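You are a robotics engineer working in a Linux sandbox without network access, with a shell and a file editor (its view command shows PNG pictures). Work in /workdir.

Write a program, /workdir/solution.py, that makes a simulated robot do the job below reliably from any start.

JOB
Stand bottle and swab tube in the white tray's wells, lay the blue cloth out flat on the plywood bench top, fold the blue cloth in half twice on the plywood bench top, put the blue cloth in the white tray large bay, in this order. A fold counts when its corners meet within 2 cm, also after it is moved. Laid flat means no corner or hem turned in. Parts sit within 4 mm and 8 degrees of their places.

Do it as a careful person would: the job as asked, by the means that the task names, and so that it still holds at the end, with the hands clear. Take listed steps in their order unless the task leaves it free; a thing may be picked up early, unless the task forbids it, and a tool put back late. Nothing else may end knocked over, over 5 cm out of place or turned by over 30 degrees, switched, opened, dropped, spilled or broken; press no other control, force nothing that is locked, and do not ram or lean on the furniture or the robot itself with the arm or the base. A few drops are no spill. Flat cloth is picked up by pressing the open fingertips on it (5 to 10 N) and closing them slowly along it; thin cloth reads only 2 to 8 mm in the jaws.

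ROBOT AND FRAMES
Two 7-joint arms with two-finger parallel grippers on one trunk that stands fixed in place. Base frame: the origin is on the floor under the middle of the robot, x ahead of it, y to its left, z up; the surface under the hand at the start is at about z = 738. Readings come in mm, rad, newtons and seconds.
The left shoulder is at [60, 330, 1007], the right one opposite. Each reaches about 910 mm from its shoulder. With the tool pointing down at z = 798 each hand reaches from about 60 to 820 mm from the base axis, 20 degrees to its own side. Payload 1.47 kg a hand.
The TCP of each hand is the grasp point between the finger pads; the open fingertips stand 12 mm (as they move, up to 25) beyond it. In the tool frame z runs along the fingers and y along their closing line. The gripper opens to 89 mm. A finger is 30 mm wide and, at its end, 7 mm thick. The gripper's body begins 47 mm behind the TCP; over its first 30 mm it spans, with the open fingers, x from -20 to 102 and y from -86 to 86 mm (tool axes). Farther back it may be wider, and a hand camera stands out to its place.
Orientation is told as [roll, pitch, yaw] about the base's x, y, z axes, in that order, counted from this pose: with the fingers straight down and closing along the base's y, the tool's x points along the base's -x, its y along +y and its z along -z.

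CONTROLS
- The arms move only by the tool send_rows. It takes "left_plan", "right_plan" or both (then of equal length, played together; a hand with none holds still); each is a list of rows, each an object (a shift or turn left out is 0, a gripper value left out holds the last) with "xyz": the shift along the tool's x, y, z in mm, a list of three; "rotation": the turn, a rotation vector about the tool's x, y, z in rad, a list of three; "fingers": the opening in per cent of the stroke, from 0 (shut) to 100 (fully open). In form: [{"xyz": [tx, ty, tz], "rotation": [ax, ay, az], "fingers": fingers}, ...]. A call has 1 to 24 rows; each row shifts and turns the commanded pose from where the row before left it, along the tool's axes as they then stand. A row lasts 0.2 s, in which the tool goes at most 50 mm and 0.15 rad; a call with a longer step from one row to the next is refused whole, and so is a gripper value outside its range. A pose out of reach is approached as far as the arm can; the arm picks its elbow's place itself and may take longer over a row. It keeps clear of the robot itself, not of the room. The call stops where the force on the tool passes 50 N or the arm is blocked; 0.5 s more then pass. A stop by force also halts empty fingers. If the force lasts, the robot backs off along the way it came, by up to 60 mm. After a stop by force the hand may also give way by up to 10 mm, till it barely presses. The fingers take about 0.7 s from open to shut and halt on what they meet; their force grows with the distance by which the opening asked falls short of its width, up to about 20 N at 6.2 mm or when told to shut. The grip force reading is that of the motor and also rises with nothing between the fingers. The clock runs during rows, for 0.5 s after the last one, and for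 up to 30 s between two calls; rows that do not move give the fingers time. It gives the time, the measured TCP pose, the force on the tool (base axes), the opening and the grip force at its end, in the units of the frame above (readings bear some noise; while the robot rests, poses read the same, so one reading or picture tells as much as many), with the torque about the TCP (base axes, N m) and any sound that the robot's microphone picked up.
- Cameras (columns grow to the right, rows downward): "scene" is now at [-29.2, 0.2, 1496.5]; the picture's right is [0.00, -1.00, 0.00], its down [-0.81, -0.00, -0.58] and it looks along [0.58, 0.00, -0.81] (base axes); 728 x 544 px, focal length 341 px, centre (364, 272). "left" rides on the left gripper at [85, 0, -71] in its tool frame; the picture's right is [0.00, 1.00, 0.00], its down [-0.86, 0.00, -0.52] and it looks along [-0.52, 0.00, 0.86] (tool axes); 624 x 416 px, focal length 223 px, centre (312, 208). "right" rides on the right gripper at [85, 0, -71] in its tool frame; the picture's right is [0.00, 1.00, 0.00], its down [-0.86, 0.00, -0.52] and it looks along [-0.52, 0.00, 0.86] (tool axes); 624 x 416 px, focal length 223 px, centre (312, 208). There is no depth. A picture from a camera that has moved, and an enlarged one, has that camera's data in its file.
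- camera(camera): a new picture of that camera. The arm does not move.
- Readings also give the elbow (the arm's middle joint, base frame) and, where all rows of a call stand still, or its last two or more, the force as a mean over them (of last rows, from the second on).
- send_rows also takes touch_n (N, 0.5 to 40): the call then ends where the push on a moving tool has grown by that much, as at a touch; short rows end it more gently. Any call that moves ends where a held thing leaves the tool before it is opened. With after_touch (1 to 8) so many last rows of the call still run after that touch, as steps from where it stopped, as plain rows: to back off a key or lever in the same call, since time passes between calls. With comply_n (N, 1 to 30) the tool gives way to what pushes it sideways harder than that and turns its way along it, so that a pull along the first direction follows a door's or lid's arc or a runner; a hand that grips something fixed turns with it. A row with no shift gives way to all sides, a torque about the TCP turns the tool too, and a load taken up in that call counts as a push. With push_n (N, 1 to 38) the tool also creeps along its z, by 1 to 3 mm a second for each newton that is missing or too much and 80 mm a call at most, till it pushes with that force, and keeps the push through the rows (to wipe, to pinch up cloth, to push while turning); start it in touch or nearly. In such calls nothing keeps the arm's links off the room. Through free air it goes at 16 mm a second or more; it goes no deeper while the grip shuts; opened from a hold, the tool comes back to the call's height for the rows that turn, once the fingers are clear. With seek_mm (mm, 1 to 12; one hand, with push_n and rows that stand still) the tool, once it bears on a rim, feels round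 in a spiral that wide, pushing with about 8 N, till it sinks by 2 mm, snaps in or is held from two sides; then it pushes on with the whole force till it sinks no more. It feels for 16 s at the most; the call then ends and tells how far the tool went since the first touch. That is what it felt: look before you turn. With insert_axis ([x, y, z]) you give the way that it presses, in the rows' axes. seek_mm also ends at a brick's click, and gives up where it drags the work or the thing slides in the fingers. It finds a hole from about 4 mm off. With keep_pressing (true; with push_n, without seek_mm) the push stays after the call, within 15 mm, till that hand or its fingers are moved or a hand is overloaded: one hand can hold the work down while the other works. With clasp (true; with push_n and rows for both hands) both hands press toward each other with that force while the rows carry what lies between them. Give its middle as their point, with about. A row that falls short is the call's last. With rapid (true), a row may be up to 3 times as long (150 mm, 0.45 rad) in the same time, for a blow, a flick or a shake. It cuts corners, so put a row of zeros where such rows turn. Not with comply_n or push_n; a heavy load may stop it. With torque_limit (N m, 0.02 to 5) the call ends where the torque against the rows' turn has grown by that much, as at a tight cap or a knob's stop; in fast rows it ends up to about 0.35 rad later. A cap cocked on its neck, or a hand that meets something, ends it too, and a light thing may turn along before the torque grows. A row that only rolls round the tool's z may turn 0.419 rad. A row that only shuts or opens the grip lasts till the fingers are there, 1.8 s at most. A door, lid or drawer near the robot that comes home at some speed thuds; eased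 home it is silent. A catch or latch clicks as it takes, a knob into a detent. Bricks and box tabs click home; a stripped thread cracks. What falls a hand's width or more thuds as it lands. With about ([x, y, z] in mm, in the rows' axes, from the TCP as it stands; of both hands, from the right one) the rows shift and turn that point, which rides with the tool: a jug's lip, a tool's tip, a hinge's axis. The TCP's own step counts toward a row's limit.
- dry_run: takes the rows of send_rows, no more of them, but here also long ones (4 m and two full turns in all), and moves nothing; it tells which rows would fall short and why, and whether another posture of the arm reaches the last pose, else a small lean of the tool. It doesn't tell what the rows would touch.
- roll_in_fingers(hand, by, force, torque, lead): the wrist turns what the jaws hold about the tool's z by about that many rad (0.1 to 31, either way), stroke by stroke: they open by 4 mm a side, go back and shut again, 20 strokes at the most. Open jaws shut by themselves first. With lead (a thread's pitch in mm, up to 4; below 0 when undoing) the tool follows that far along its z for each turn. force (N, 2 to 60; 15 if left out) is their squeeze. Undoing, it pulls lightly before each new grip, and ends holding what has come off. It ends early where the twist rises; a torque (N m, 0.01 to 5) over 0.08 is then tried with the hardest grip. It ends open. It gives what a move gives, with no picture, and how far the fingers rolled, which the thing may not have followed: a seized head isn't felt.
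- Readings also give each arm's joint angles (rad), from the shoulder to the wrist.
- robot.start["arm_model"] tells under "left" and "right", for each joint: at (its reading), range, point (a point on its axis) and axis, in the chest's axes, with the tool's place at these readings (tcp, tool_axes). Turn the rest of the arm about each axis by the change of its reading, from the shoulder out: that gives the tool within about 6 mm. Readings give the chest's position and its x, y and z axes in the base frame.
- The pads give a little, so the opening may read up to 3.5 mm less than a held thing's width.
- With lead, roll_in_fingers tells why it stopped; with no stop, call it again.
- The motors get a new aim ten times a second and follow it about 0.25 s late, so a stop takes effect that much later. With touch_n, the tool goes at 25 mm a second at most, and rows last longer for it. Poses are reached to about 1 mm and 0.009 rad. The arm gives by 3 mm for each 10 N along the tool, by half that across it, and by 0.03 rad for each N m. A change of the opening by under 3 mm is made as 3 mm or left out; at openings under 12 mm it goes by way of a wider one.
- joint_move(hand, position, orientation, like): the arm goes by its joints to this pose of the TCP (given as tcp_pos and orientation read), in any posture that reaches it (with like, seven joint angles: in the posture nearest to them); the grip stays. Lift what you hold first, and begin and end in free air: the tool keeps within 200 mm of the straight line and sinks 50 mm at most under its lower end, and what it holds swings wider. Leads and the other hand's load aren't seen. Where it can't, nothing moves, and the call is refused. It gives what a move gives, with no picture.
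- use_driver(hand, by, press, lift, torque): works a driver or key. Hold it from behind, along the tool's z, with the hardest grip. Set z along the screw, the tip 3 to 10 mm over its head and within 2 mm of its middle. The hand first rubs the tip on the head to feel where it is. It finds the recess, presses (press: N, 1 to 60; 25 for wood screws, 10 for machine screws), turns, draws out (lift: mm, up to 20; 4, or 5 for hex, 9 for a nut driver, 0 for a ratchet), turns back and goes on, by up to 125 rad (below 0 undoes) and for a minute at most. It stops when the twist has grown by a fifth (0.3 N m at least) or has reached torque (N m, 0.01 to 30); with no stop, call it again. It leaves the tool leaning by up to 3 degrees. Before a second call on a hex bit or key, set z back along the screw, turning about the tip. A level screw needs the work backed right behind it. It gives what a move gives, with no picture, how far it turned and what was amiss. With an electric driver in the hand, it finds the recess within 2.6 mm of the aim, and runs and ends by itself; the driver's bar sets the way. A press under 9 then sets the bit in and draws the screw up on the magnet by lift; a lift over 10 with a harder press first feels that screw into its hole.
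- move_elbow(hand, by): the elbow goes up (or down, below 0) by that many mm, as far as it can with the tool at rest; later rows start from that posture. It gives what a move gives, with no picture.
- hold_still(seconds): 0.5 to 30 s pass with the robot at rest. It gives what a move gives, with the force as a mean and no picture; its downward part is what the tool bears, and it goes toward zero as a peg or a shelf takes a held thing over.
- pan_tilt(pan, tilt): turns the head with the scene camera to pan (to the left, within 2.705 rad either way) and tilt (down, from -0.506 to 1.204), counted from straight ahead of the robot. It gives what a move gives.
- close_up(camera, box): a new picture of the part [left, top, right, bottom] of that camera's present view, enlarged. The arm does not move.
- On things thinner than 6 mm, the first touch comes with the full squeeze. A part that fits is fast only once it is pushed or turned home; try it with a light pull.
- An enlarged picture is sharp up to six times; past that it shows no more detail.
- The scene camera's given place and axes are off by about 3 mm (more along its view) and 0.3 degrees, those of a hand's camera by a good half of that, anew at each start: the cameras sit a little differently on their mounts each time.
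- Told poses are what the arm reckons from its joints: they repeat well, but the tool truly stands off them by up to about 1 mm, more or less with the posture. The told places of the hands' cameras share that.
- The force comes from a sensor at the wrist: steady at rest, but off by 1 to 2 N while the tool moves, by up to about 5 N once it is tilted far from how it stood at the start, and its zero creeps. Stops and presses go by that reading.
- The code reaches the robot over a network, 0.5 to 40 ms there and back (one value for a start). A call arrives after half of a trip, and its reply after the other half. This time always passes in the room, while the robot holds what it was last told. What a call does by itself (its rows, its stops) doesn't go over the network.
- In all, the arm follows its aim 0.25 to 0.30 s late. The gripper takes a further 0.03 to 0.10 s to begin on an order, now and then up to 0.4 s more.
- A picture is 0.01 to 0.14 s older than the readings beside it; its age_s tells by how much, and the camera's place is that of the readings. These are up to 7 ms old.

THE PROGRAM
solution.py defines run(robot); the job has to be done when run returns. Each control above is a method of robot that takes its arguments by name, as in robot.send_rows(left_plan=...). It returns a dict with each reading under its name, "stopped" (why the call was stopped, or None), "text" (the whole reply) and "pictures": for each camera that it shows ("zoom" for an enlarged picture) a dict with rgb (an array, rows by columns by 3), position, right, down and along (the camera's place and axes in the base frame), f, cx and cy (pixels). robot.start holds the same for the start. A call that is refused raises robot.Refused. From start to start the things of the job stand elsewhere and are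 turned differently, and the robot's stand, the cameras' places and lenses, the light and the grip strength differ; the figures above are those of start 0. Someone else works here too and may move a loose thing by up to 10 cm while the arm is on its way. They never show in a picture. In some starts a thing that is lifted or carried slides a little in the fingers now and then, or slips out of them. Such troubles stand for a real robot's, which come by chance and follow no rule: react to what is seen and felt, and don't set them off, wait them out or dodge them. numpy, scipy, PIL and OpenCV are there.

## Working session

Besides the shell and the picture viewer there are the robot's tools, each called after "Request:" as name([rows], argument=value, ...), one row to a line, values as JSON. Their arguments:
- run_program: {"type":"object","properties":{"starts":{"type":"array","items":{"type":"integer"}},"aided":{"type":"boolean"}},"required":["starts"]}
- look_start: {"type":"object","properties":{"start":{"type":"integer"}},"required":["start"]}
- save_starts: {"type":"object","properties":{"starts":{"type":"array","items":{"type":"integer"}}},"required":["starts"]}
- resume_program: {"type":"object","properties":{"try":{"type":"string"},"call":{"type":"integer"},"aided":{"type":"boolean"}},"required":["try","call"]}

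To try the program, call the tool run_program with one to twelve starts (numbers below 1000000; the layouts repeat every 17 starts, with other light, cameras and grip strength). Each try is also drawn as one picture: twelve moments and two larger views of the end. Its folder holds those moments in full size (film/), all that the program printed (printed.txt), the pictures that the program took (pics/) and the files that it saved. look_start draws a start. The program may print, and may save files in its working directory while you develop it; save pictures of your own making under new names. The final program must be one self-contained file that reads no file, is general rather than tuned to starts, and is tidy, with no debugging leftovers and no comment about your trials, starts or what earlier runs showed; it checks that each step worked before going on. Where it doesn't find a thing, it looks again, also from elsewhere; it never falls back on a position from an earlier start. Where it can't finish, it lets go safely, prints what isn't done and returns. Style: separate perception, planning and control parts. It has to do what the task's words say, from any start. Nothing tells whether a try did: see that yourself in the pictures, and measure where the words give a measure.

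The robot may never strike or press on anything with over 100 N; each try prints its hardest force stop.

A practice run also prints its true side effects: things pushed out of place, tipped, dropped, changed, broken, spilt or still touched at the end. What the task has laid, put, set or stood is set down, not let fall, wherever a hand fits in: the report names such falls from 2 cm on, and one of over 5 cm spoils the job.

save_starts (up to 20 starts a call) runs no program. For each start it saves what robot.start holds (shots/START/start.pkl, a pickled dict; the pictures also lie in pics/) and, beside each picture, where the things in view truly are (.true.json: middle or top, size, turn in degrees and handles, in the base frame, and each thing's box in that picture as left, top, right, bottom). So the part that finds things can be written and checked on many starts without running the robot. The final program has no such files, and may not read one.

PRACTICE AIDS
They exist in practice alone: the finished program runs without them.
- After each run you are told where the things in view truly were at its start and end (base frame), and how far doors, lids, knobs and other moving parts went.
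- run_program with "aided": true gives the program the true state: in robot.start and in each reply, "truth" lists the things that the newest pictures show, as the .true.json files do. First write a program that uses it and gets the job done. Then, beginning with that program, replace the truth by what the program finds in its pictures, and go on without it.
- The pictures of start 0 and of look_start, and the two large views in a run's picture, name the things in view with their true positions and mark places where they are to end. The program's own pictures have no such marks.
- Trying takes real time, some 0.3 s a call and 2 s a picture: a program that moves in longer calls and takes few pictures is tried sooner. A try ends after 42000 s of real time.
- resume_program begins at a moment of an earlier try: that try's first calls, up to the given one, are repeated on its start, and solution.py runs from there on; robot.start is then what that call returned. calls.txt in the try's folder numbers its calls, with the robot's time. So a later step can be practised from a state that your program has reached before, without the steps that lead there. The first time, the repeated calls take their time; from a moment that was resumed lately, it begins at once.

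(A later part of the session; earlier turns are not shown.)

View /workdir/tmp/a.png

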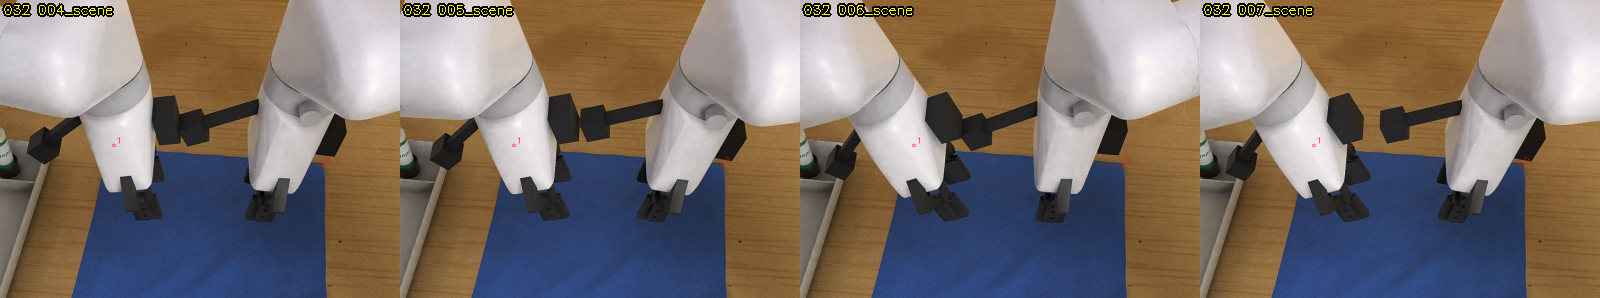

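```bash
cd /workdir && wc -l src/*.py && cat src/a_geometry.py src/d_arm.py
```

```text
  112 src/a_geometry.py
  421 src/b_perception.py
  163 src/c_see_cloth.py
  101 src/d_arm.py
   81 src/e_plan_items.py
  254 src/f_plan_cloth.py
  158 src/g_control.py
  287 src/h_job_items.py
  321 src/i_job_cloth.py
  103 src/z_dev.py
 2001 total
"""Stands a bottle and a swab tube in a tray's wells, then spreads, folds and stows a cloth.

Parts: geometry, perception, planning, control, and the job that strings them together.
Lengths are in mm, angles in rad, places in the robot's base frame.
"""
import itertools
from collections import namedtuple

import cv2
import numpy as np
from scipy.ndimage import gaussian_filter1d, maximum_filter1d
from scipy.optimize import minimize
from scipy.spatial.transform import Rotation

# ======================================================================================
# Geometry
# ======================================================================================

UP = np.array([0.0, 0.0, 1.0])
AHEAD = np.array([1.0, 0.0, 0.0])
SIDE = {'left': 1, 'right': -1}
TOOL_AT_ZERO = np.diag([-1.0, 1.0, -1.0])
STROKE = 89.0
FINGER_HALF_WIDTH = 15.0

Pose = namedtuple('Pose', 'p R')


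class Failure(Exception):
    """A step that cannot be done."""


class Slip(Exception):
    """A carried thing has left its hold."""


def norm(v):
    return float(np.linalg.norm(v))


def unit(v):
    return np.asarray(v, float) / max(norm(v), 1e-9)


def level(v):
    """The horizontal unit vector along v."""
    return unit([v[0], v[1], 0.0])


def left_of(v):
    return np.array([-v[1], v[0], 0.0])


def heading(angle):
    return np.array([np.cos(angle), np.sin(angle), 0.0])


def bearing(v):
    return float(np.arctan2(v[1], v[0]))


def wrap(angle):
    return (angle + np.pi) % (2 * np.pi) - np.pi


def at_height(p, z):
    return np.array([p[0], p[1], z], float)


def apart(a, b):
    """The horizontal distance between two points."""
    return float(np.hypot(a[0] - b[0], a[1] - b[1]))


def turn(vector):
    return cv2.Rodrigues(np.asarray(vector, float))[0]


def turn_vector(R):
    return Rotation.from_matrix(R).as_rotvec()


def tool_axes(along, camera_side):
    """Tool axes with the fingers pointing `along` and the camera toward `camera_side`."""
    z = unit(along)
    x = unit(camera_side - z * (camera_side @ z))
    return np.column_stack([x, np.cross(z, x), z])


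def shifted(pose, shift):
    return Pose(pose.p + shift, pose.R)


def between(a, b, count):
    """`count` evenly spaced poses from after a up to b."""
    vector = turn_vector(a.R.T @ b.R)
    return [Pose(a.p + (b.p - a.p) * s, a.R @ turn(vector * s)) for s in np.arange(1, count + 1) / count]


def steps_between(a, b, step, angle):
    return max(1, int(np.ceil(max(norm(b.p - a.p) / step, norm(turn_vector(a.R.T @ b.R)) / angle))))


def fingertip(opening):
    """How far the fingertips stand beyond the TCP at an opening."""
    return float(np.interp(opening, [0, 20, 40, 62, 89], [25.3, 26.0, 24.7, 21.2, 12.8]))


def finger_depth(R, opening):
    """How far the lowest edge of the fingers lies under the TCP."""
    return -R[2, 2] * fingertip(opening) + FINGER_HALF_WIDTH * abs(R[2, 0])


# ======================================================================================
# Planning
# ======================================================================================

WRIST_LENGTH = 247.0
TRAVEL_HEIGHT = 270.0


class ArmModel:
    """Kinematics of one arm: foresees which postures a path of the tool leads through."""

    def __init__(self, hand, model, chest):
        self.side = SIDE[hand]
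        self.reference = np.array(model['at'])
        self.low, self.high = np.array(model['range']).T
        self.points = np.array(model['point']) + chest
        self.axes = np.array([unit(a) for a in model['axis']])
        self.cross = [np.cross(np.eye(3), a) for a in self.axes]
        self.cross2 = [k @ k for k in self.cross]
        u, _, vt = np.linalg.svd(np.array(model['tool_axes']).T)
        self.tool = Pose(np.array(model['tcp']) + chest, u @ vt)
        self.shoulder = self.points[0]

    def forward(self, q):
        """The tool's pose, and a point and the axis of each joint."""
        R, t = np.eye(3), np.zeros(3)
        points, axes = np.empty((7, 3)), np.empty((7, 3))
        for i, angle in enumerate(q - self.reference):
            points[i], axes[i] = R @ self.points[i] + t, R @ self.axes[i]
            R = R + R @ (np.sin(angle) * self.cross[i] + (1 - np.cos(angle)) * self.cross2[i])
            t = points[i] - R @ self.points[i]
        return Pose(R @ self.tool.p + t, R @ self.tool.R), points, axes

    def solve(self, pose, q, like=None, rounds=8):
        """Joint angles for a pose, from q on, and the remaining error in mm."""
        for count in range(rounds):
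            tool, points, axes = self.forward(q)
            error = np.r_[(pose.p - tool.p) / 300, cv2.Rodrigues(pose.R @ tool.R.T)[0].ravel()]
            jacobian = np.vstack([np.cross(axes, tool.p - points).T / 300, axes.T])
            inverse = jacobian.T @ np.linalg.inv(jacobian @ jacobian.T + 1e-3 * np.eye(6))
            change = inverse @ error
            if like is not None and count < rounds - 5:
                pull = (like - q) * [0.5, 0.1, 0.5, 0, 0, 0, 0]
                change += pull - inverse @ (jacobian @ pull)
            largest = np.abs(change).max()
            q = np.clip(q + change / max(1, largest / 0.4), self.low + 0.04, self.high - 0.04)
            if largest < 3e-3:
                break
        return q, norm(error) * 300

    def strain(self, q):
        """Zero for an easy posture; over 1 near a joint's stop, stretched, or with the elbow low or inward."""
        margin = np.minimum(q - self.low, self.high - q)
        margin[3] = min(q[3] - 0.35, self.high[3] - 0.25 - q[3])
        elbow = self.forward(q)[1][3] - self.shoulder
        return float(np.sum(np.maximum(0, 1.3 - margin / 0.25) ** 2) + 3 * max(0, 0.35 - max(q[5], 0))
                     + 0.3 * max(0, abs(q[4]) - 1.3) + max(0, 90 - elbow[2]) / 100
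                     + max(0, -self.side * elbow[1] - 0.6 * max(elbow[0], 0) - 60) / 100)

    def track(self, q, poses):
        """The postures at the poses when the tool goes straight through them, and the worst strain."""
        last, postures, worst = self.forward(q)[0], [], 0.0
        for pose in poses:
            for part in between(last, pose, steps_between(last, pose, 90, 0.35)):
                q, error = self.solve(part, q)
                worst = max(worst, self.strain(q) + (10 + error if error > 2.5 else 0))
            last = pose
            postures.append(q)
        return postures, worst

    def postures(self, pose):
        """The distinct elbow-up postures that reach a pose."""
        wrist = pose.p - WRIST_LENGTH * pose.R[:, 2] - self.shoulder
        inward = np.arctan2(-self.side * wrist[1], wrist[0])
        found = []
        for swivel, roll in itertools.product((0.6, -0.3, 1.3), (-2.2, 0, 2.2)):
            like = np.array([inward - swivel, 0.4, swivel, 1.8, 0, 1.2, roll])
            q, error = self.solve(pose, like, like, 25)
            if error < 2 and all(np.abs(q - other).max() > 0.3 for other in found):
                found.append(q)
        return found

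    def best_start(self, poses):
        """The posture at the first pose from which the rest is easiest, and that strain."""
        best, least = None, np.inf
        for q in self.postures(poses[0]):
            strain = self.track(q, poses)[1]
            if strain < least - 0.15:
                best, least = q, strain
            if least < 0.15:
                break
        return best, least

    def staging(self, pose, height):
        """A pose in free air at this height, over the given one and within easy reach."""
        wrist = at_height(pose.p, max(height, pose.p[2])) - WRIST_LENGTH * pose.R[:, 2] - self.shoulder
        reach = np.sqrt(max(640 ** 2 - wrist[2] ** 2, 300 ** 2))
        excess = max(0.0, norm(wrist[:2]) - reach)
        return Pose(at_height(pose.p, max(height, pose.p[2])) - level(wrist) * excess, pose.R)
```

```bash
cd /workdir && cat src/f_plan_cloth.py
```

```text
# Where to pinch the cloth, which way is to lead there when it is laid down again, and how wide
# the fingers open. They close along the lead; shut ones only press on the cloth.
Pinch = namedtuple('Pinch', 'point lead opening')
# How the cloth is laid: where the fingertips end, the way that they go, the length that hangs from them
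# and, if it is drawn in over the bench's front edge, how far that lies before the end.
Lay = namedtuple('Lay', 'end direction length edge', defaults=(0.0,))
# A hand's part in a carry: its pinch, its side of the lead (1 left, -1 right) and its camera's (1 out, -1 in).
Share = namedtuple('Share', 'pinch side camera')
Carry = namedtuple('Carry', 'shares lay')

DRAW_LENGTH = 70.0
STROKE_FROM, STROKE_TO = 72.0, 18.0
EDGE_MARGIN, FALL_MARGIN, TRAY_MARGIN = 25.0, 95.0, 65.0


def reaching(arm, tip, R, axis=None):
    """The pose with the shut fingertips at `tip`, leaning (about `axis`) as far as the arm's reach demands."""
    lean = np.cross(level(tip - arm.shoulder), UP)
    if axis is not None:
        lean = axis * np.sign(axis @ lean)

    def cost(angle):
        wrist = tip - (WRIST_LENGTH + fingertip(0)) * (turn(lean * angle) @ R[:, 2]) - arm.shoulder
        return max(0, norm(wrist) - 680) + max(0, wrist[2] - 350) + 40 * angle

    R = turn(lean * min(np.arange(0, 0.85 if axis is None else 0.5, 0.08), key=cost)) @ R
    return Pose(tip - R[:, 2] * fingertip(0), R)


def pinching_axes(share, lead, span):
    """The tool's axes for a pinch; hands that work close together lean apart."""
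    outward = left_of(lead) * share.side
    tilt = max(0.0, (170 - span) / 300) if span else 0.0
    return tool_axes(-UP * np.cos(tilt) - outward * np.sin(tilt), outward * share.camera)


def pinch_pose(arm, share, span):
    """The fingers on the cloth."""
    point, lead, opening = share.pinch
    R = pinching_axes(share, lead, span)
    R = reaching(arm, point, R, R[:, 1] if opening else None).R
    return Pose(at_height(point - R[:, 2] * fingertip(opening), point[2] + finger_depth(R, opening)), R)


def holding_pose(arm, share, span, middle, lead):
    """A hand's pose when the held edge has this middle and faces `lead`."""
    return reaching(arm, middle + left_of(lead) * share.side * span / 2, pinching_axes(share, lead, span))


def held_edge(shares):
    """The middle, lead and span of what these hands pinch."""
    first, last = shares[0], shares[-1]
    if len(shares) == 1:
        return first.pinch.point, first.pinch.lead, 0.0
    along = first.pinch.point - last.pinch.point
    return last.pinch.point + along / 2, -left_of(level(along)) * first.side, norm(along)


def approach_poses(arm, share, span):
    """From high up and off to the side down to where the hand camera checks the pinch."""
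    pose = pinch_pose(arm, share, span)
    aside = left_of(share.pinch.lead) * share.side * (max(0, 330 - span) / 2 if span else 0)
    return [arm.staging(shifted(pose, aside), share.pinch.point[2] + TRAVEL_HEIGHT), shifted(pose, UP * 85)]


def laying_course(lay):
    """The held edge is drawn well ahead as it sinks, so that the cloth lies down taut.

    A cloth that comes in over the bench's edge cannot tuck its corners under as it lands.
    """
    length, edge = lay.length, lay.edge
    if edge:
        steps = [(edge + 45, length + 25), (edge + 45, 0.45 * length), (0.37 * length, 0.4 * length)]
    else:
        steps = [(1.22 * length, 0.85 * length + 62), (0.86 * length, 0.92 * length), (0.37 * length, 0.5 * length)]
    steps += [(22, 10 + 0.16 * length), (0, 15)]
    return [(lay.end - lay.direction * before + UP * height, lay.direction) for before, height in steps]


def lifting_course(start, lead, lay):
    """The middle and lead of the held edge, from the bench up to where the cloth hangs over its new place."""
    swing = wrap(bearing(lay.direction) - bearing(lead))
    shift, height = lay.end - lay.direction * min(1.22 * lay.length, 170) - start, 0.92 * lay.length + 55
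    return [(start + shift * way + UP * height * rise, heading(bearing(lead) + swing * turned))
            for way, rise, turned in ((0, 0.15, 0), (0.4, 0.65, 0), (0.7, 1, 0.25), (0.9, 1, 0.5), (1, 1, 0.75), (1, 1, 1))]


def course_of(start, lead, lay):
    """The whole way of the held edge; where nothing hangs, the cloth is only drawn along the bench."""
    return lifting_course(start, lead, lay) + laying_course(lay) if lay.length else [(lay.end, lead)]


def arm_points(arm, q):
    """Points along the forearm and the hand's body."""
    tool, joints, _ = arm.forward(q)
    return np.vstack([np.linspace(joints[3], joints[4], 6), np.linspace(joints[4], tool.p - 120 * tool.R[:, 2], 3)])


def rate_carry(arms, shares, lay, known):
    """The best camera sides for these shares, and how hard the carry then is on the arms."""
    start, lead, span = held_edge(list(shares.values()))
    course = course_of(start, lead, lay)
    chosen, paths, total = {}, [], 0.0
    for hand, share in shares.items():
        arm, options = arms[hand], []
        for camera in (1,) if 0 < span < 270 else (-1, 1):
            option = share._replace(camera=camera)
            poses = approach_poses(arm, option, span) + [pinch_pose(arm, option, span)]
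            key = hand, share.side, camera
            if key not in known:
                tracks = [arm.track(q, poses) for q in arm.postures(poses[0])]
                known[key] = sorted(((strain, postures[-1]) for postures, strain in tracks), key=lambda t: t[0])[:2]
            tilt = 2 * abs(poses[-1].R[2, 0])
            for first, q in known[key]:
                if first < 10:
                    postures, strain = arm.track(q, [holding_pose(arm, option, span, *step) for step in course])
                    options.append((max(first, strain) + tilt, option, [q] + postures))
        if not options:
            return np.inf, None
        strain, chosen[hand], postures = min(options, key=lambda option: option[0])
        paths.append([arm_points(arm, q) for q in postures])
        total += strain
    if len(paths) == 2:
        gap = min(np.linalg.norm(a[:, None] - b, axis=2).min() for a, b in zip(*paths))
        total += max(0, 145 - gap) / 5
    return total, Carry(chosen, lay)


def plan_carry(arms, pinches, lays):
    """Which hands take these pinches, and which of the (cost, lay) pairs they lay the cloth to; None if none can."""
    if len(pinches) == 1:
        casts = [{hand: Share(pinches[0], 1, 1)} for hand in SIDE]
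    else:
        side = np.sign((pinches[0].point - pinches[1].point) @ left_of(pinches[0].lead + pinches[1].lead))
        casts = [{first: Share(pinches[0], side, 1), second: Share(pinches[1], -side, 1)}
                 for first, second in itertools.permutations(SIDE)]
    lead = held_edge(list(casts[0].values()))[1]
    lays = [(cost + 0.4 * abs(wrap(bearing(lay.direction) - bearing(lead))), lay) for cost, lay in lays]
    best, least, known = None, 9.0, {}
    for cost, lay in sorted(lays, key=lambda option: option[0]):
        for shares in casts:
            if cost + 0.5 < least:
                strain, carry = rate_carry(arms, shares, lay, known)
                if cost + strain < least:
                    best, least = carry, cost + strain
    return best


class Room:
    """The free plywood to the right of the tray."""

    def __init__(self, arms, bench, tray):
        self.bench, self.tray = bench, tray
        self.width = bench.coordinates(tray.outline())[1].min() - TRAY_MARGIN
        self.handy = at_height((arms['left'].shoulder + arms['right'].shoulder) / 2 + AHEAD * 400, bench.corner[2])

    def way_in(self, points, margin=EDGE_MARGIN):
        """The shortest shift that brings these points on to the free plywood, this far from its front edge."""
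        ahead, left = self.bench.coordinates(points)
        sideways = min(max(0, EDGE_MARGIN - left.min()), self.width - left.max())
        return self.bench.place(max(0, margin - ahead.min()), sideways) - self.bench.corner

    def lay(self, direction, length, width):
        """A lay as handy as the room allows, well back from the front edge."""
        end = self.handy + direction * length / 2
        covered = [end + direction * along + left_of(direction) * side * width / 2
                   for along in (25, -length - 10) for side in (1, -1)]
        return Lay(end + self.way_in(covered, FALL_MARGIN), direction, length)

    def lay_over_edge(self, length, width, margin):
        """A lay from the front edge inward that leaves the cloth `margin` behind that edge."""
        left = np.clip(self.bench.coordinates(self.handy)[1], width / 2 + EDGE_MARGIN, self.width - width / 2)
        return Lay(self.bench.place(margin + length, left), self.bench.ahead, length, margin + length)

    def spreading_lays(self, pinches):
        """Lays for a cloth that hangs from these pinches, each with a cost for being awkward."""
        ahead, left, length = self.bench.ahead, left_of(self.bench.ahead), CLOTH_SIDE - 38
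        if len(pinches) == 1:
            return [(0, self.lay(way * left, 400, 200)) for way in (1, -1)]
        return ([(0, self.lay_over_edge(length, CLOTH_SIDE, DRAW_LENGTH + 35))]
                + [(3, self.lay(direction, length, CLOTH_SIDE)) for direction in (-ahead, left, -left)])

    def is_clear(self, pinch):
        """Whether the fingers stay off the tray."""
        return all(self.tray.distance(pinch.point + way * pinch.lead * (pinch.opening / 2 + 8)) > 24 for way in (1, -1))


def trust(cloth, corner, laid):
    """How likely a corner of the outline is one of the cloth's own; the trailing ones have hung free."""
    trailing = laid is not None and corner.point @ laid < (cloth.outline @ laid).min() + 20
    return float(1 / (1 + np.exp(4.5 - corner.boldness - 1.6 * cloth.area / CLOTH_SIDE ** 2 - 1.2 * trailing)))


def corner_pinch(corner, lead, opening):
    """A pinch just inside a corner."""
    depth = (opening / 2 - 1) / np.sin(np.clip(corner.angle, 1.2, 1.8) / 2)
    return Pinch(corner.point + level(corner.edges[0] + corner.edges[1]) * depth, lead, opening)


def edge_lead(corner, edge, lead):
    """The outward direction of one of a corner's edges, kept near to the common lead of both hands."""
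    outward = left_of(corner.edges[edge]) * (-1, 1)[edge]
    return heading(bearing(lead) + np.clip(wrap(bearing(outward) - bearing(lead)), -0.6, 0.6))


def spreading_options(cloth, laid, opening):
    """Ways to take hold of a cloth that is not yet flat, each with its promise."""
    options = []
    for a, b in itertools.permutations(cloth.corners, 2):
        along, span = level(b.point - a.point), apart(a.point, b.point)
        lead = -left_of(along)
        if 170 < span < 1.06 * CLOTH_SIDE and (cloth.middle - a.point) @ lead < 0:
            neighbours = 1 / (1 + (((cloth.outline - a.point) @ lead).max() / 80) ** 4)
            facing = 0.7 + 0.3 * min(a.edges[0] @ along, -b.edges[1] @ along)
            whole = 0.5 if a.runs[0] > span - 20 and span < 0.9 * CLOTH_SIDE else 0.5 + 0.5 * span / CLOTH_SIDE
            options.append((trust(cloth, a, laid) * trust(cloth, b, laid) * neighbours * facing * whole,
                            [corner_pinch(corner, edge_lead(corner, edge, lead), opening) for edge, corner in enumerate((a, b))]))
    for corner in cloth.corners:
        for way, run in zip((1, -1), corner.runs):
            middle, along = fit_line(cloth.stretch(corner.index, way * (run - 34), way * (run - 6)))
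            lead = -left_of(along) * way
            if 165 < run < 1.06 * CLOTH_SIDE:
                options.append((trust(cloth, corner, laid) * 0.3 * run / CLOTH_SIDE,
                                [corner_pinch(corner, lead, opening), Pinch(middle - lead * opening / 2, lead, opening)]))
        options.append((0.1 * trust(cloth, corner, laid),
                        [corner_pinch(corner, -level(corner.edges[0] + corner.edges[1]), opening + 10)]))
    return [option for option in options if len(option[1]) == 1 or cloth.area > 0.3 * CLOTH_SIDE ** 2]


def drawing_pinches(cloth, sheet, side):
    """Where shut fingertips press on one side of the cloth to draw it along."""
    outward, along = sheet.outward[side], sheet.lines[side][1]
    return [Pinch(cloth.nearest(sheet.middles[side] + along * way * 0.36 * sheet.lengths[side]) - outward * 16, outward, 0)
            for way in (1, -1)]


def plan_strokes(arms, sheet, first):
    """For each hand, a stroke of the shut fingertips out toward one of two opposite corners; None if out of reach."""
    strokes = {}
    for hand, index in zip(('right', 'left'), sorted((first, first + 2), key=lambda i: sheet.corners[i][1])):
        corner, outward = sheet.corners[index], level(sheet.corners[index] - sheet.middle)
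        share = Share(Pinch(corner - outward * STROKE_FROM, outward, 0), 1, 1)
        strain, strokes[index] = rate_carry(arms, {hand: share}, Lay(corner, outward, 0), {})
        if strain > 9:
            return None
    return strokes


def midline_pinch(sheet, side, inset, lead, opening):
    """A pinch on the line that halves the sheet, this far from the middle of one side."""
    across = level(sheet.middles[side - 2] - sheet.middles[side])
    return Pinch(sheet.middles[side] + across * inset, left_of(across) * np.sign(left_of(across) @ lead), opening)
```

```bash
cd /workdir && cat src/i_job_cloth.py
```

```text
P = {}


class ClothHands:
    """Pinches the cloth off the bench, lets it hang and lays it down again, with one hand or both."""

    def __init__(self, place, carry):
        self.body, self.eyes = place.body, place.eyes
        self.shares, self.lay = carry
        self.opening = max(share.pinch.opening for share in self.shares.values())
        self.start, self.lead, self.span = held_edge(list(self.shares.values()))

    def paths(self, course):
        return {hand: [holding_pose(self.body.arms[hand], share, self.span, *step) for step in course]
                for hand, share in self.shares.items()}

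    def holds(self):
        return all(self.body.opening(hand) > 1.3 for hand in self.shares)

    def approach(self):
        body = self.body
        onward = self.paths(course_of(self.start, self.lead, self.lay))
        paths = {hand: approach_poses(body.arms[hand], share, self.span) for hand, share in self.shares.items()}
        for hand, share in self.shares.items():
            body.prepare(hand, paths[hand] + [pinch_pose(body.arms[hand], share, self.span)] + onward[hand])
        return body.follow(paths, opening=self.opening, settle=1) is None

    def aim(self, points):
        """Moves the pinches to these points."""
        self.shares = {hand: share._replace(pinch=share.pinch._replace(point=points[hand]))
                       for hand, share in self.shares.items()}
        self.start, self.lead, self.span = held_edge(list(self.shares.values()))

    def aim_at_cloth(self, cloth):
        """Corrects the pinches by the hand cameras; tells whether the cloth still lies there."""
        shifts = {hand: cloth_shift(self.eyes.look(hand, share.pinch.point + CIRCLE * 90), cloth, share.pinch.point)
                  for hand, share in self.shares.items()}
        log('shift', shifts)
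        if any(shift is None for shift in shifts.values()) and has_moved(self.eyes.look('scene'), cloth):
            note('The cloth has moved.')
            return False
        self.aim({hand: share.pinch.point + (0 if shifts[hand] is None else shifts[hand]) for hand, share in self.shares.items()})
        return True

    def aim_at_sheet(self, sheet):
        """Corrects the pinches by the sheet's sides as the hand cameras see them; tells whether they do."""
        points = {}
        for hand, share in self.shares.items():
            point, front = share.pinch.point, sheet.side_toward(share.pinch.lead)
            seen = refine_sheet(self.eyes.look(hand), sheet, (front, (front + 2) % 4))
            if seen is None:
                note('The cloth has moved.')
                return False
            depths = np.sum((sheet.middles - point) * sheet.outward, axis=1)
            weights = np.roll(depths, 2) / (depths + np.roll(depths, 2))
            points[hand] = point + weights * np.sum((seen.middles - sheet.middles) * sheet.outward, axis=1) @ sheet.outward
            log('sheet shift', points[hand] - point, seen.lengths)
        self.aim(points)
        return True

    def press(self, force):
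        body = self.body
        poses = {hand: pinch_pose(body.arms[hand], share, self.span) for hand, share in self.shares.items()}
        body.follow({hand: [shifted(pose, UP * 30)] for hand, pose in poses.items()}, step=30)
        body.follow({hand: [pose] for hand, pose in poses.items()}, step=5, touch_n=force)

    def slide_fingers(self, start, end, force, pace, pinned=False):
        """Changes the opening with the fingertips pressed on the cloth; if `pinned`, the trailing one stays put."""
        count, plans = max(1, int(abs(end - start) / pace)), {}
        for hand, share in self.shares.items():
            shift = self.body.pose(hand).R.T @ share.pinch.lead * pinned * (end - start) / count / 2
            plans[hand] = [{}, {}] + [{'xyz': shift.tolist(), 'fingers': 100 * opening / STROKE}
                                      for opening in np.linspace(start, end, count + 1)[1:]]
        self.body.send(plans, push_n=force)

    def pinch(self, force, pace=STROKE, pinned=False):
        """Presses the open fingertips on the cloth and closes them along it; tells whether all hands hold it."""
        body = self.body
        self.press(force)
        balance(self, force)
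        self.slide_fingers(self.opening, 12, force, pace, pinned)
        body.send({hand: [{'xyz': [0, 0, -0.25 * force]}, {'xyz': [0, 0, -0.01]}, {'fingers': 0}] for hand in self.shares})
        log('pinched', [body.opening(h) for h in self.shares])
        if self.holds():
            return True
        note('missed')
        self.unpinch(force)
        return False

    def unpinch(self, force):
        """Undoes a pinch: the opening fingertips smooth the gathered cloth out again."""
        self.slide_fingers(12, self.opening + 4, force, 6)
        self.rise(85)

    def rise(self, height):
        self.body.follow({hand: [shifted(self.body.pose(hand), UP * height)] for hand in self.shares}, step=20, settle=1)

    def carry(self, course, step):
        """Goes through a course to its end, also if the cloth slips or an arm falls short on the way."""
        paths = self.paths(course)
        for _ in range(6):
            self.body.follow(paths, step=step)
            points = np.mean([[pose.p for pose in poses] for poses in paths.values()], axis=0)
            gaps = np.linalg.norm(points - np.mean([self.body.pose(hand).p for hand in paths], axis=0), axis=1)
            if gaps[-1] < 8:
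                return
            paths = {hand: poses[min(int(np.argmin(gaps)) + 1, len(poses) - 1):] for hand, poses in paths.items()}

    def lift(self):
        self.carry(lifting_course(self.start, self.lead, self.lay), 35)

    def lift_straight(self):
        course = lifting_course(self.start, self.lead, self.lay)
        self.span *= 1.012
        self.carry([(at_height(self.start, course[-1][0][2]), self.lead)], 20)
        self.carry(course[2:], 20)

    def stretch(self):
        """Draws the hands apart until the held edge is taut."""
        if len(self.shares) == 2 and self.holds():
            self.span = 1.12 * CLOTH_SIDE
            self.body.follow(self.paths(lifting_course(self.start, self.lead, self.lay)[-1:]), step=4, touch_n=2.2)
            tips = [pose.p + pose.R[:, 2] * fingertip(0) for pose in map(self.body.pose, self.shares)]
            self.span = apart(*tips) - 5
            log('span', self.span)

    def lay_down(self):
        course = laying_course(self.lay)
        if self.holds():
            self.carry(course[:1], 30)
        self.carry(course[1:] if self.holds() else course[2:], 25)
        self.let_go(60)

    def let_go(self, opening):
        """Opens the fingers while they move on, so that the pinched fold falls forward."""
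        end, ahead = laying_course(self.lay)[-1]
        away = [(end + ahead * opening * along + UP * up, ahead) for along, up in ((0.17, 0), (0.33, 0), (0.47, 0), (0.5, 42), (0.5, 90))]
        self.body.follow(self.paths(away), opening=[opening * share for share in (0.45, 0.85, 1, 1, 1)], step=26)

    def bear_down(self, force):
        self.body.send({hand: [{}, {}] for hand in self.shares}, push_n=force)

    def draw(self):
        """Presses the shut fingertips on the cloth and draws it along the bench."""
        body, shift, force = self.body, at_height(self.lay.end - self.start, 0), 4
        self.press(force)
        self.bear_down(force)
        body.follow({hand: [shifted(body.pose(hand), shift)] for hand in self.shares}, step=10, push_n=force)
        self.rise(60)

    def stroke(self):
        """Skims outward just over the cloth, which pushes a curled corner open, and presses that down."""
        way = self.lead * (STROKE_FROM - STROKE_TO)
        self.body.follow({hand: [shifted(self.body.pose(hand), shift) for shift in (UP * P['skim'], UP * P['skim'] + way, way + UP)]
                          for hand in self.shares}, step=8)
        self.bear_down(4)


class ClothTask:
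    """Lays the cloth out flat, folds it twice and puts it into the tray's large bay."""

    def __init__(self, place):
        self.place, self.body, self.eyes = place, place.body, place.eyes
        self.chance = np.random.default_rng(0)
        self.room = None

    def locate(self):
        place = self.place
        for _ in range(3):
            cloth = find_cloth(place.overview(), self.body.table + 2, place.on_bench)
            self.room = Room(self.body.arms, place.bench, place.tray)
            if cloth is not None:
                cloth = find_cloth(self.eyes.look('scene', cloth.middle + CIRCLE * 300), self.body.table + 2, place.on_bench) or cloth
                state(cloth)
                return cloth
        raise Failure('the cloth is not in sight')

    def hands_for(self, pinches, lays):
        carry = plan_carry(self.body.arms, pinches, lays) if all(map(self.room.is_clear, pinches)) else None
        if carry is None:
            log('cannot', [p.point for p in pinches])
        return carry and ClothHands(self.place, carry)

    def shake_out(self, cloth, laid, setbacks):
        """Hangs the cloth from the best hold within reach and lays it down drawn out; the lay, if that came about."""
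        options = spreading_options(cloth, laid, P['opening'] + 8 * (setbacks % 2))
        for score, pinches in sorted(options, key=lambda option: -option[0] * self.chance.lognormal(0, 0.3 * min(setbacks, 4))):
            hands = self.hands_for(pinches, self.room.spreading_lays(pinches))
            if hands:
                break
        else:
            raise Failure('the cloth lies out of reach')
        record(cloth, 'hang', score, hands)
        if not (hands.approach() and hands.aim_at_cloth(cloth) and hands.pinch(7)):
            return None
        hands.lift()
        hands.stretch()
        hands.lay_down()
        return hands.lay.direction

    def draw(self, cloth, sheet, shift):
        """Draws the cloth along the bench by the side that faces this way."""
        pinches = drawing_pinches(cloth, sheet, sheet.side_toward(shift))
        end = (pinches[0].point + pinches[1].point) / 2 + shift
        hands = self.hands_for(pinches, [(0, Lay(end, pinches[0].lead, 0))])
        if hands:
            record(cloth, 'draw', 1, hands)
        if hands and hands.approach() and hands.aim_at_cloth(cloth):
            hands.draw()

    def smooth_corners(self, cloth, sheet, first, pull):
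        """Strokes two opposite corners open, each while the other hand holds the cloth, and draws them `pull` apart.

        Returns how blunt the worse of them then is.
        """
        strokes = plan_strokes(self.body.arms, sheet, first)
        if strokes is None:
            log('cannot stroke')
            return np.inf
        pair = {index: ClothHands(self.place, carry) for index, carry in strokes.items()}
        if not all(hands.approach() and hands.aim_at_cloth(cloth) for hands in pair.values()):
            return np.inf
        for hands in pair.values():
            hands.press(4)
            hands.bear_down(4)
        for hands in pair.values():
            hands.stroke()
        if pull > 3:
            self.body.follow({hand: [shifted(self.body.pose(hand), hands.lead * pull / 2)]
                              for hands in pair.values() for hand in hands.shares}, step=3, push_n=4)
        self.body.follow({hand: [shifted(self.body.pose(hand), UP * 100)] for hand in SIDE}, step=20, settle=1)
        seen = [bluntness(self.eyes.look(hand), sheet, index) for index, hands in pair.items() for hand in hands.shares]
        smoothed(seen, pull)
        return max(seen)

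    def smooth(self, cloth, sheet):
        """Opens all four corners and pulls the cloth square; tells whether the corners then lie open."""
        longer = int(np.argmax(sheet.diagonals))
        along = sheet.corners[longer] - sheet.middle
        worst = self.smooth_corners(cloth, sheet, longer, 0)
        cloth = self.locate()
        sheet = fit_sheet(cloth)
        other = int(np.argmin(np.abs((sheet.corners[:2] - sheet.middle) @ along)))
        pull = P['pull'] * (sheet.diagonals.mean() - sheet.diagonals[other])
        return max(worst, self.smooth_corners(cloth, sheet, other, min(pull, 30))) < 12

    def spread(self):
        """Lays the cloth out flat on the free plywood."""
        laid, drawn, smooth, best, setbacks = None, True, None, 0.0, 0
        for count in range(P['moves']):
            cloth = self.locate()
            sheet, share = fit_sheet(cloth), cloth.area / CLOTH_SIDE ** 2
            stray, corner = misfit(cloth, sheet)
            if share > 0.8 and not drawn:
                back = sheet.outward[sheet.side_toward(-laid)] * DRAW_LENGTH
                self.draw(cloth, sheet, back + self.room.way_in(sheet.corners + back))
                drawn = True
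            elif share > 0.92 and np.ptp(sheet.lengths) < 22 and corner < 32 and smooth is None:
                gaps(0, None)
                smooth = self.smooth(cloth, sheet)
            elif share > 0.93 and np.ptp(sheet.lengths) < 16 and stray < 11 and smooth:
                return sheet
            else:
                setbacks, best = (0, share) if share > best + 0.04 else (setbacks + 1, best)
                laid = self.shake_out(cloth, laid, setbacks)
                drawn, smooth = laid is None, None
        raise Failure('the cloth could not be laid flat')

    def fold(self, sheet, lead, layers, opening, insets, bias, margin):
        """Both hands pinch up the line that halves the sheet and lay it down again doubled."""
        side = sheet.side_toward(-left_of(lead))
        pinches = [midline_pinch(sheet, s, inset, lead, opening) for s, inset in zip((side, (side + 2) % 4), insets)]
        pinches = [p._replace(point=p.point - p.lead * bias) for p in pinches]
        hands = self.hands_for(pinches, [(0, self.room.lay_over_edge(CLOTH_SIDE / 2 - opening / 2, CLOTH_SIDE / layers, margin))])
        if hands is None:
            raise Failure('the cloth lies out of reach')
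        record(None, 'fold%d' % layers, 1, hands)
        if not (hands.approach() and hands.aim_at_sheet(sheet) and hands.pinch(P['force%d' % layers], 3.5)):
            return False
        widths = [self.body.opening(hand) for hand in hands.shares]
        if max(widths) > 6.5 or widths[0] < 1.5 * layers:
            note('again', widths)
            hands.unpinch(P['force%d' % layers])
            return False
        aimed(hands)
        hands.lift_straight()
        hung(hands)
        hands.lay_down()
        return True

    def fold_across(self, sheet):
        for _ in range(4):
            if self.fold(sheet, self.place.bench.ahead, 1, P['open1'], (22, 22), P['bias1'], 80):
                return
            sheet = fit_sheet(self.locate())

    def fold_again(self, sheet):
        margin = self.place.bench.coordinates(self.place.tray.bay())[0] - CLOTH_SIDE / 4
        for extra in (0, 7, -5, 12):
            if self.fold(sheet, -left_of(self.place.bench.ahead), 2, P['open2'] + extra, (P['inset2'], P['inset2s']), P['bias2'], margin):
                return
            sheet = fit_sheet(self.locate())

    def stow(self, sheet):
        tray, opening = self.place.tray, P['open3']
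        left = left_of(tray.ahead)
        side = sheet.side_toward(left)
        pinch = Pinch(sheet.middles[side] - sheet.outward[side] * (P['inner3'] - opening / 2), sheet.outward[side], opening)
        lay = Lay(tray.bay() + left * 55 + UP * TRAY_FLOOR, left, CLOTH_SIDE / 2 - 30)
        hands = ClothHands(self.place, Carry({'left': Share(pinch, 1, 1)}, lay))
        record(None, 'stow', 1, hands)
        if hands.approach() and hands.aim_at_sheet(sheet) and hands.pinch(P['force3'], 3.5, True):
            print('o', self.body.opening('left'), end=' ')
            start = at_height(self.body.pose('left').p, self.body.table)
            high = UP * P['high3']
            hands.carry([(start + hands.lead * 10 + UP * 25, hands.lead), (start + hands.lead * 50 + high, hands.lead), (lay.end - left * 90 + high, left)], 15)
            hung(hands)
            hands.carry([(lay.end - left * 25 + high, left), laying_course(lay)[-1]], 15)
            hands.let_go(28)
```

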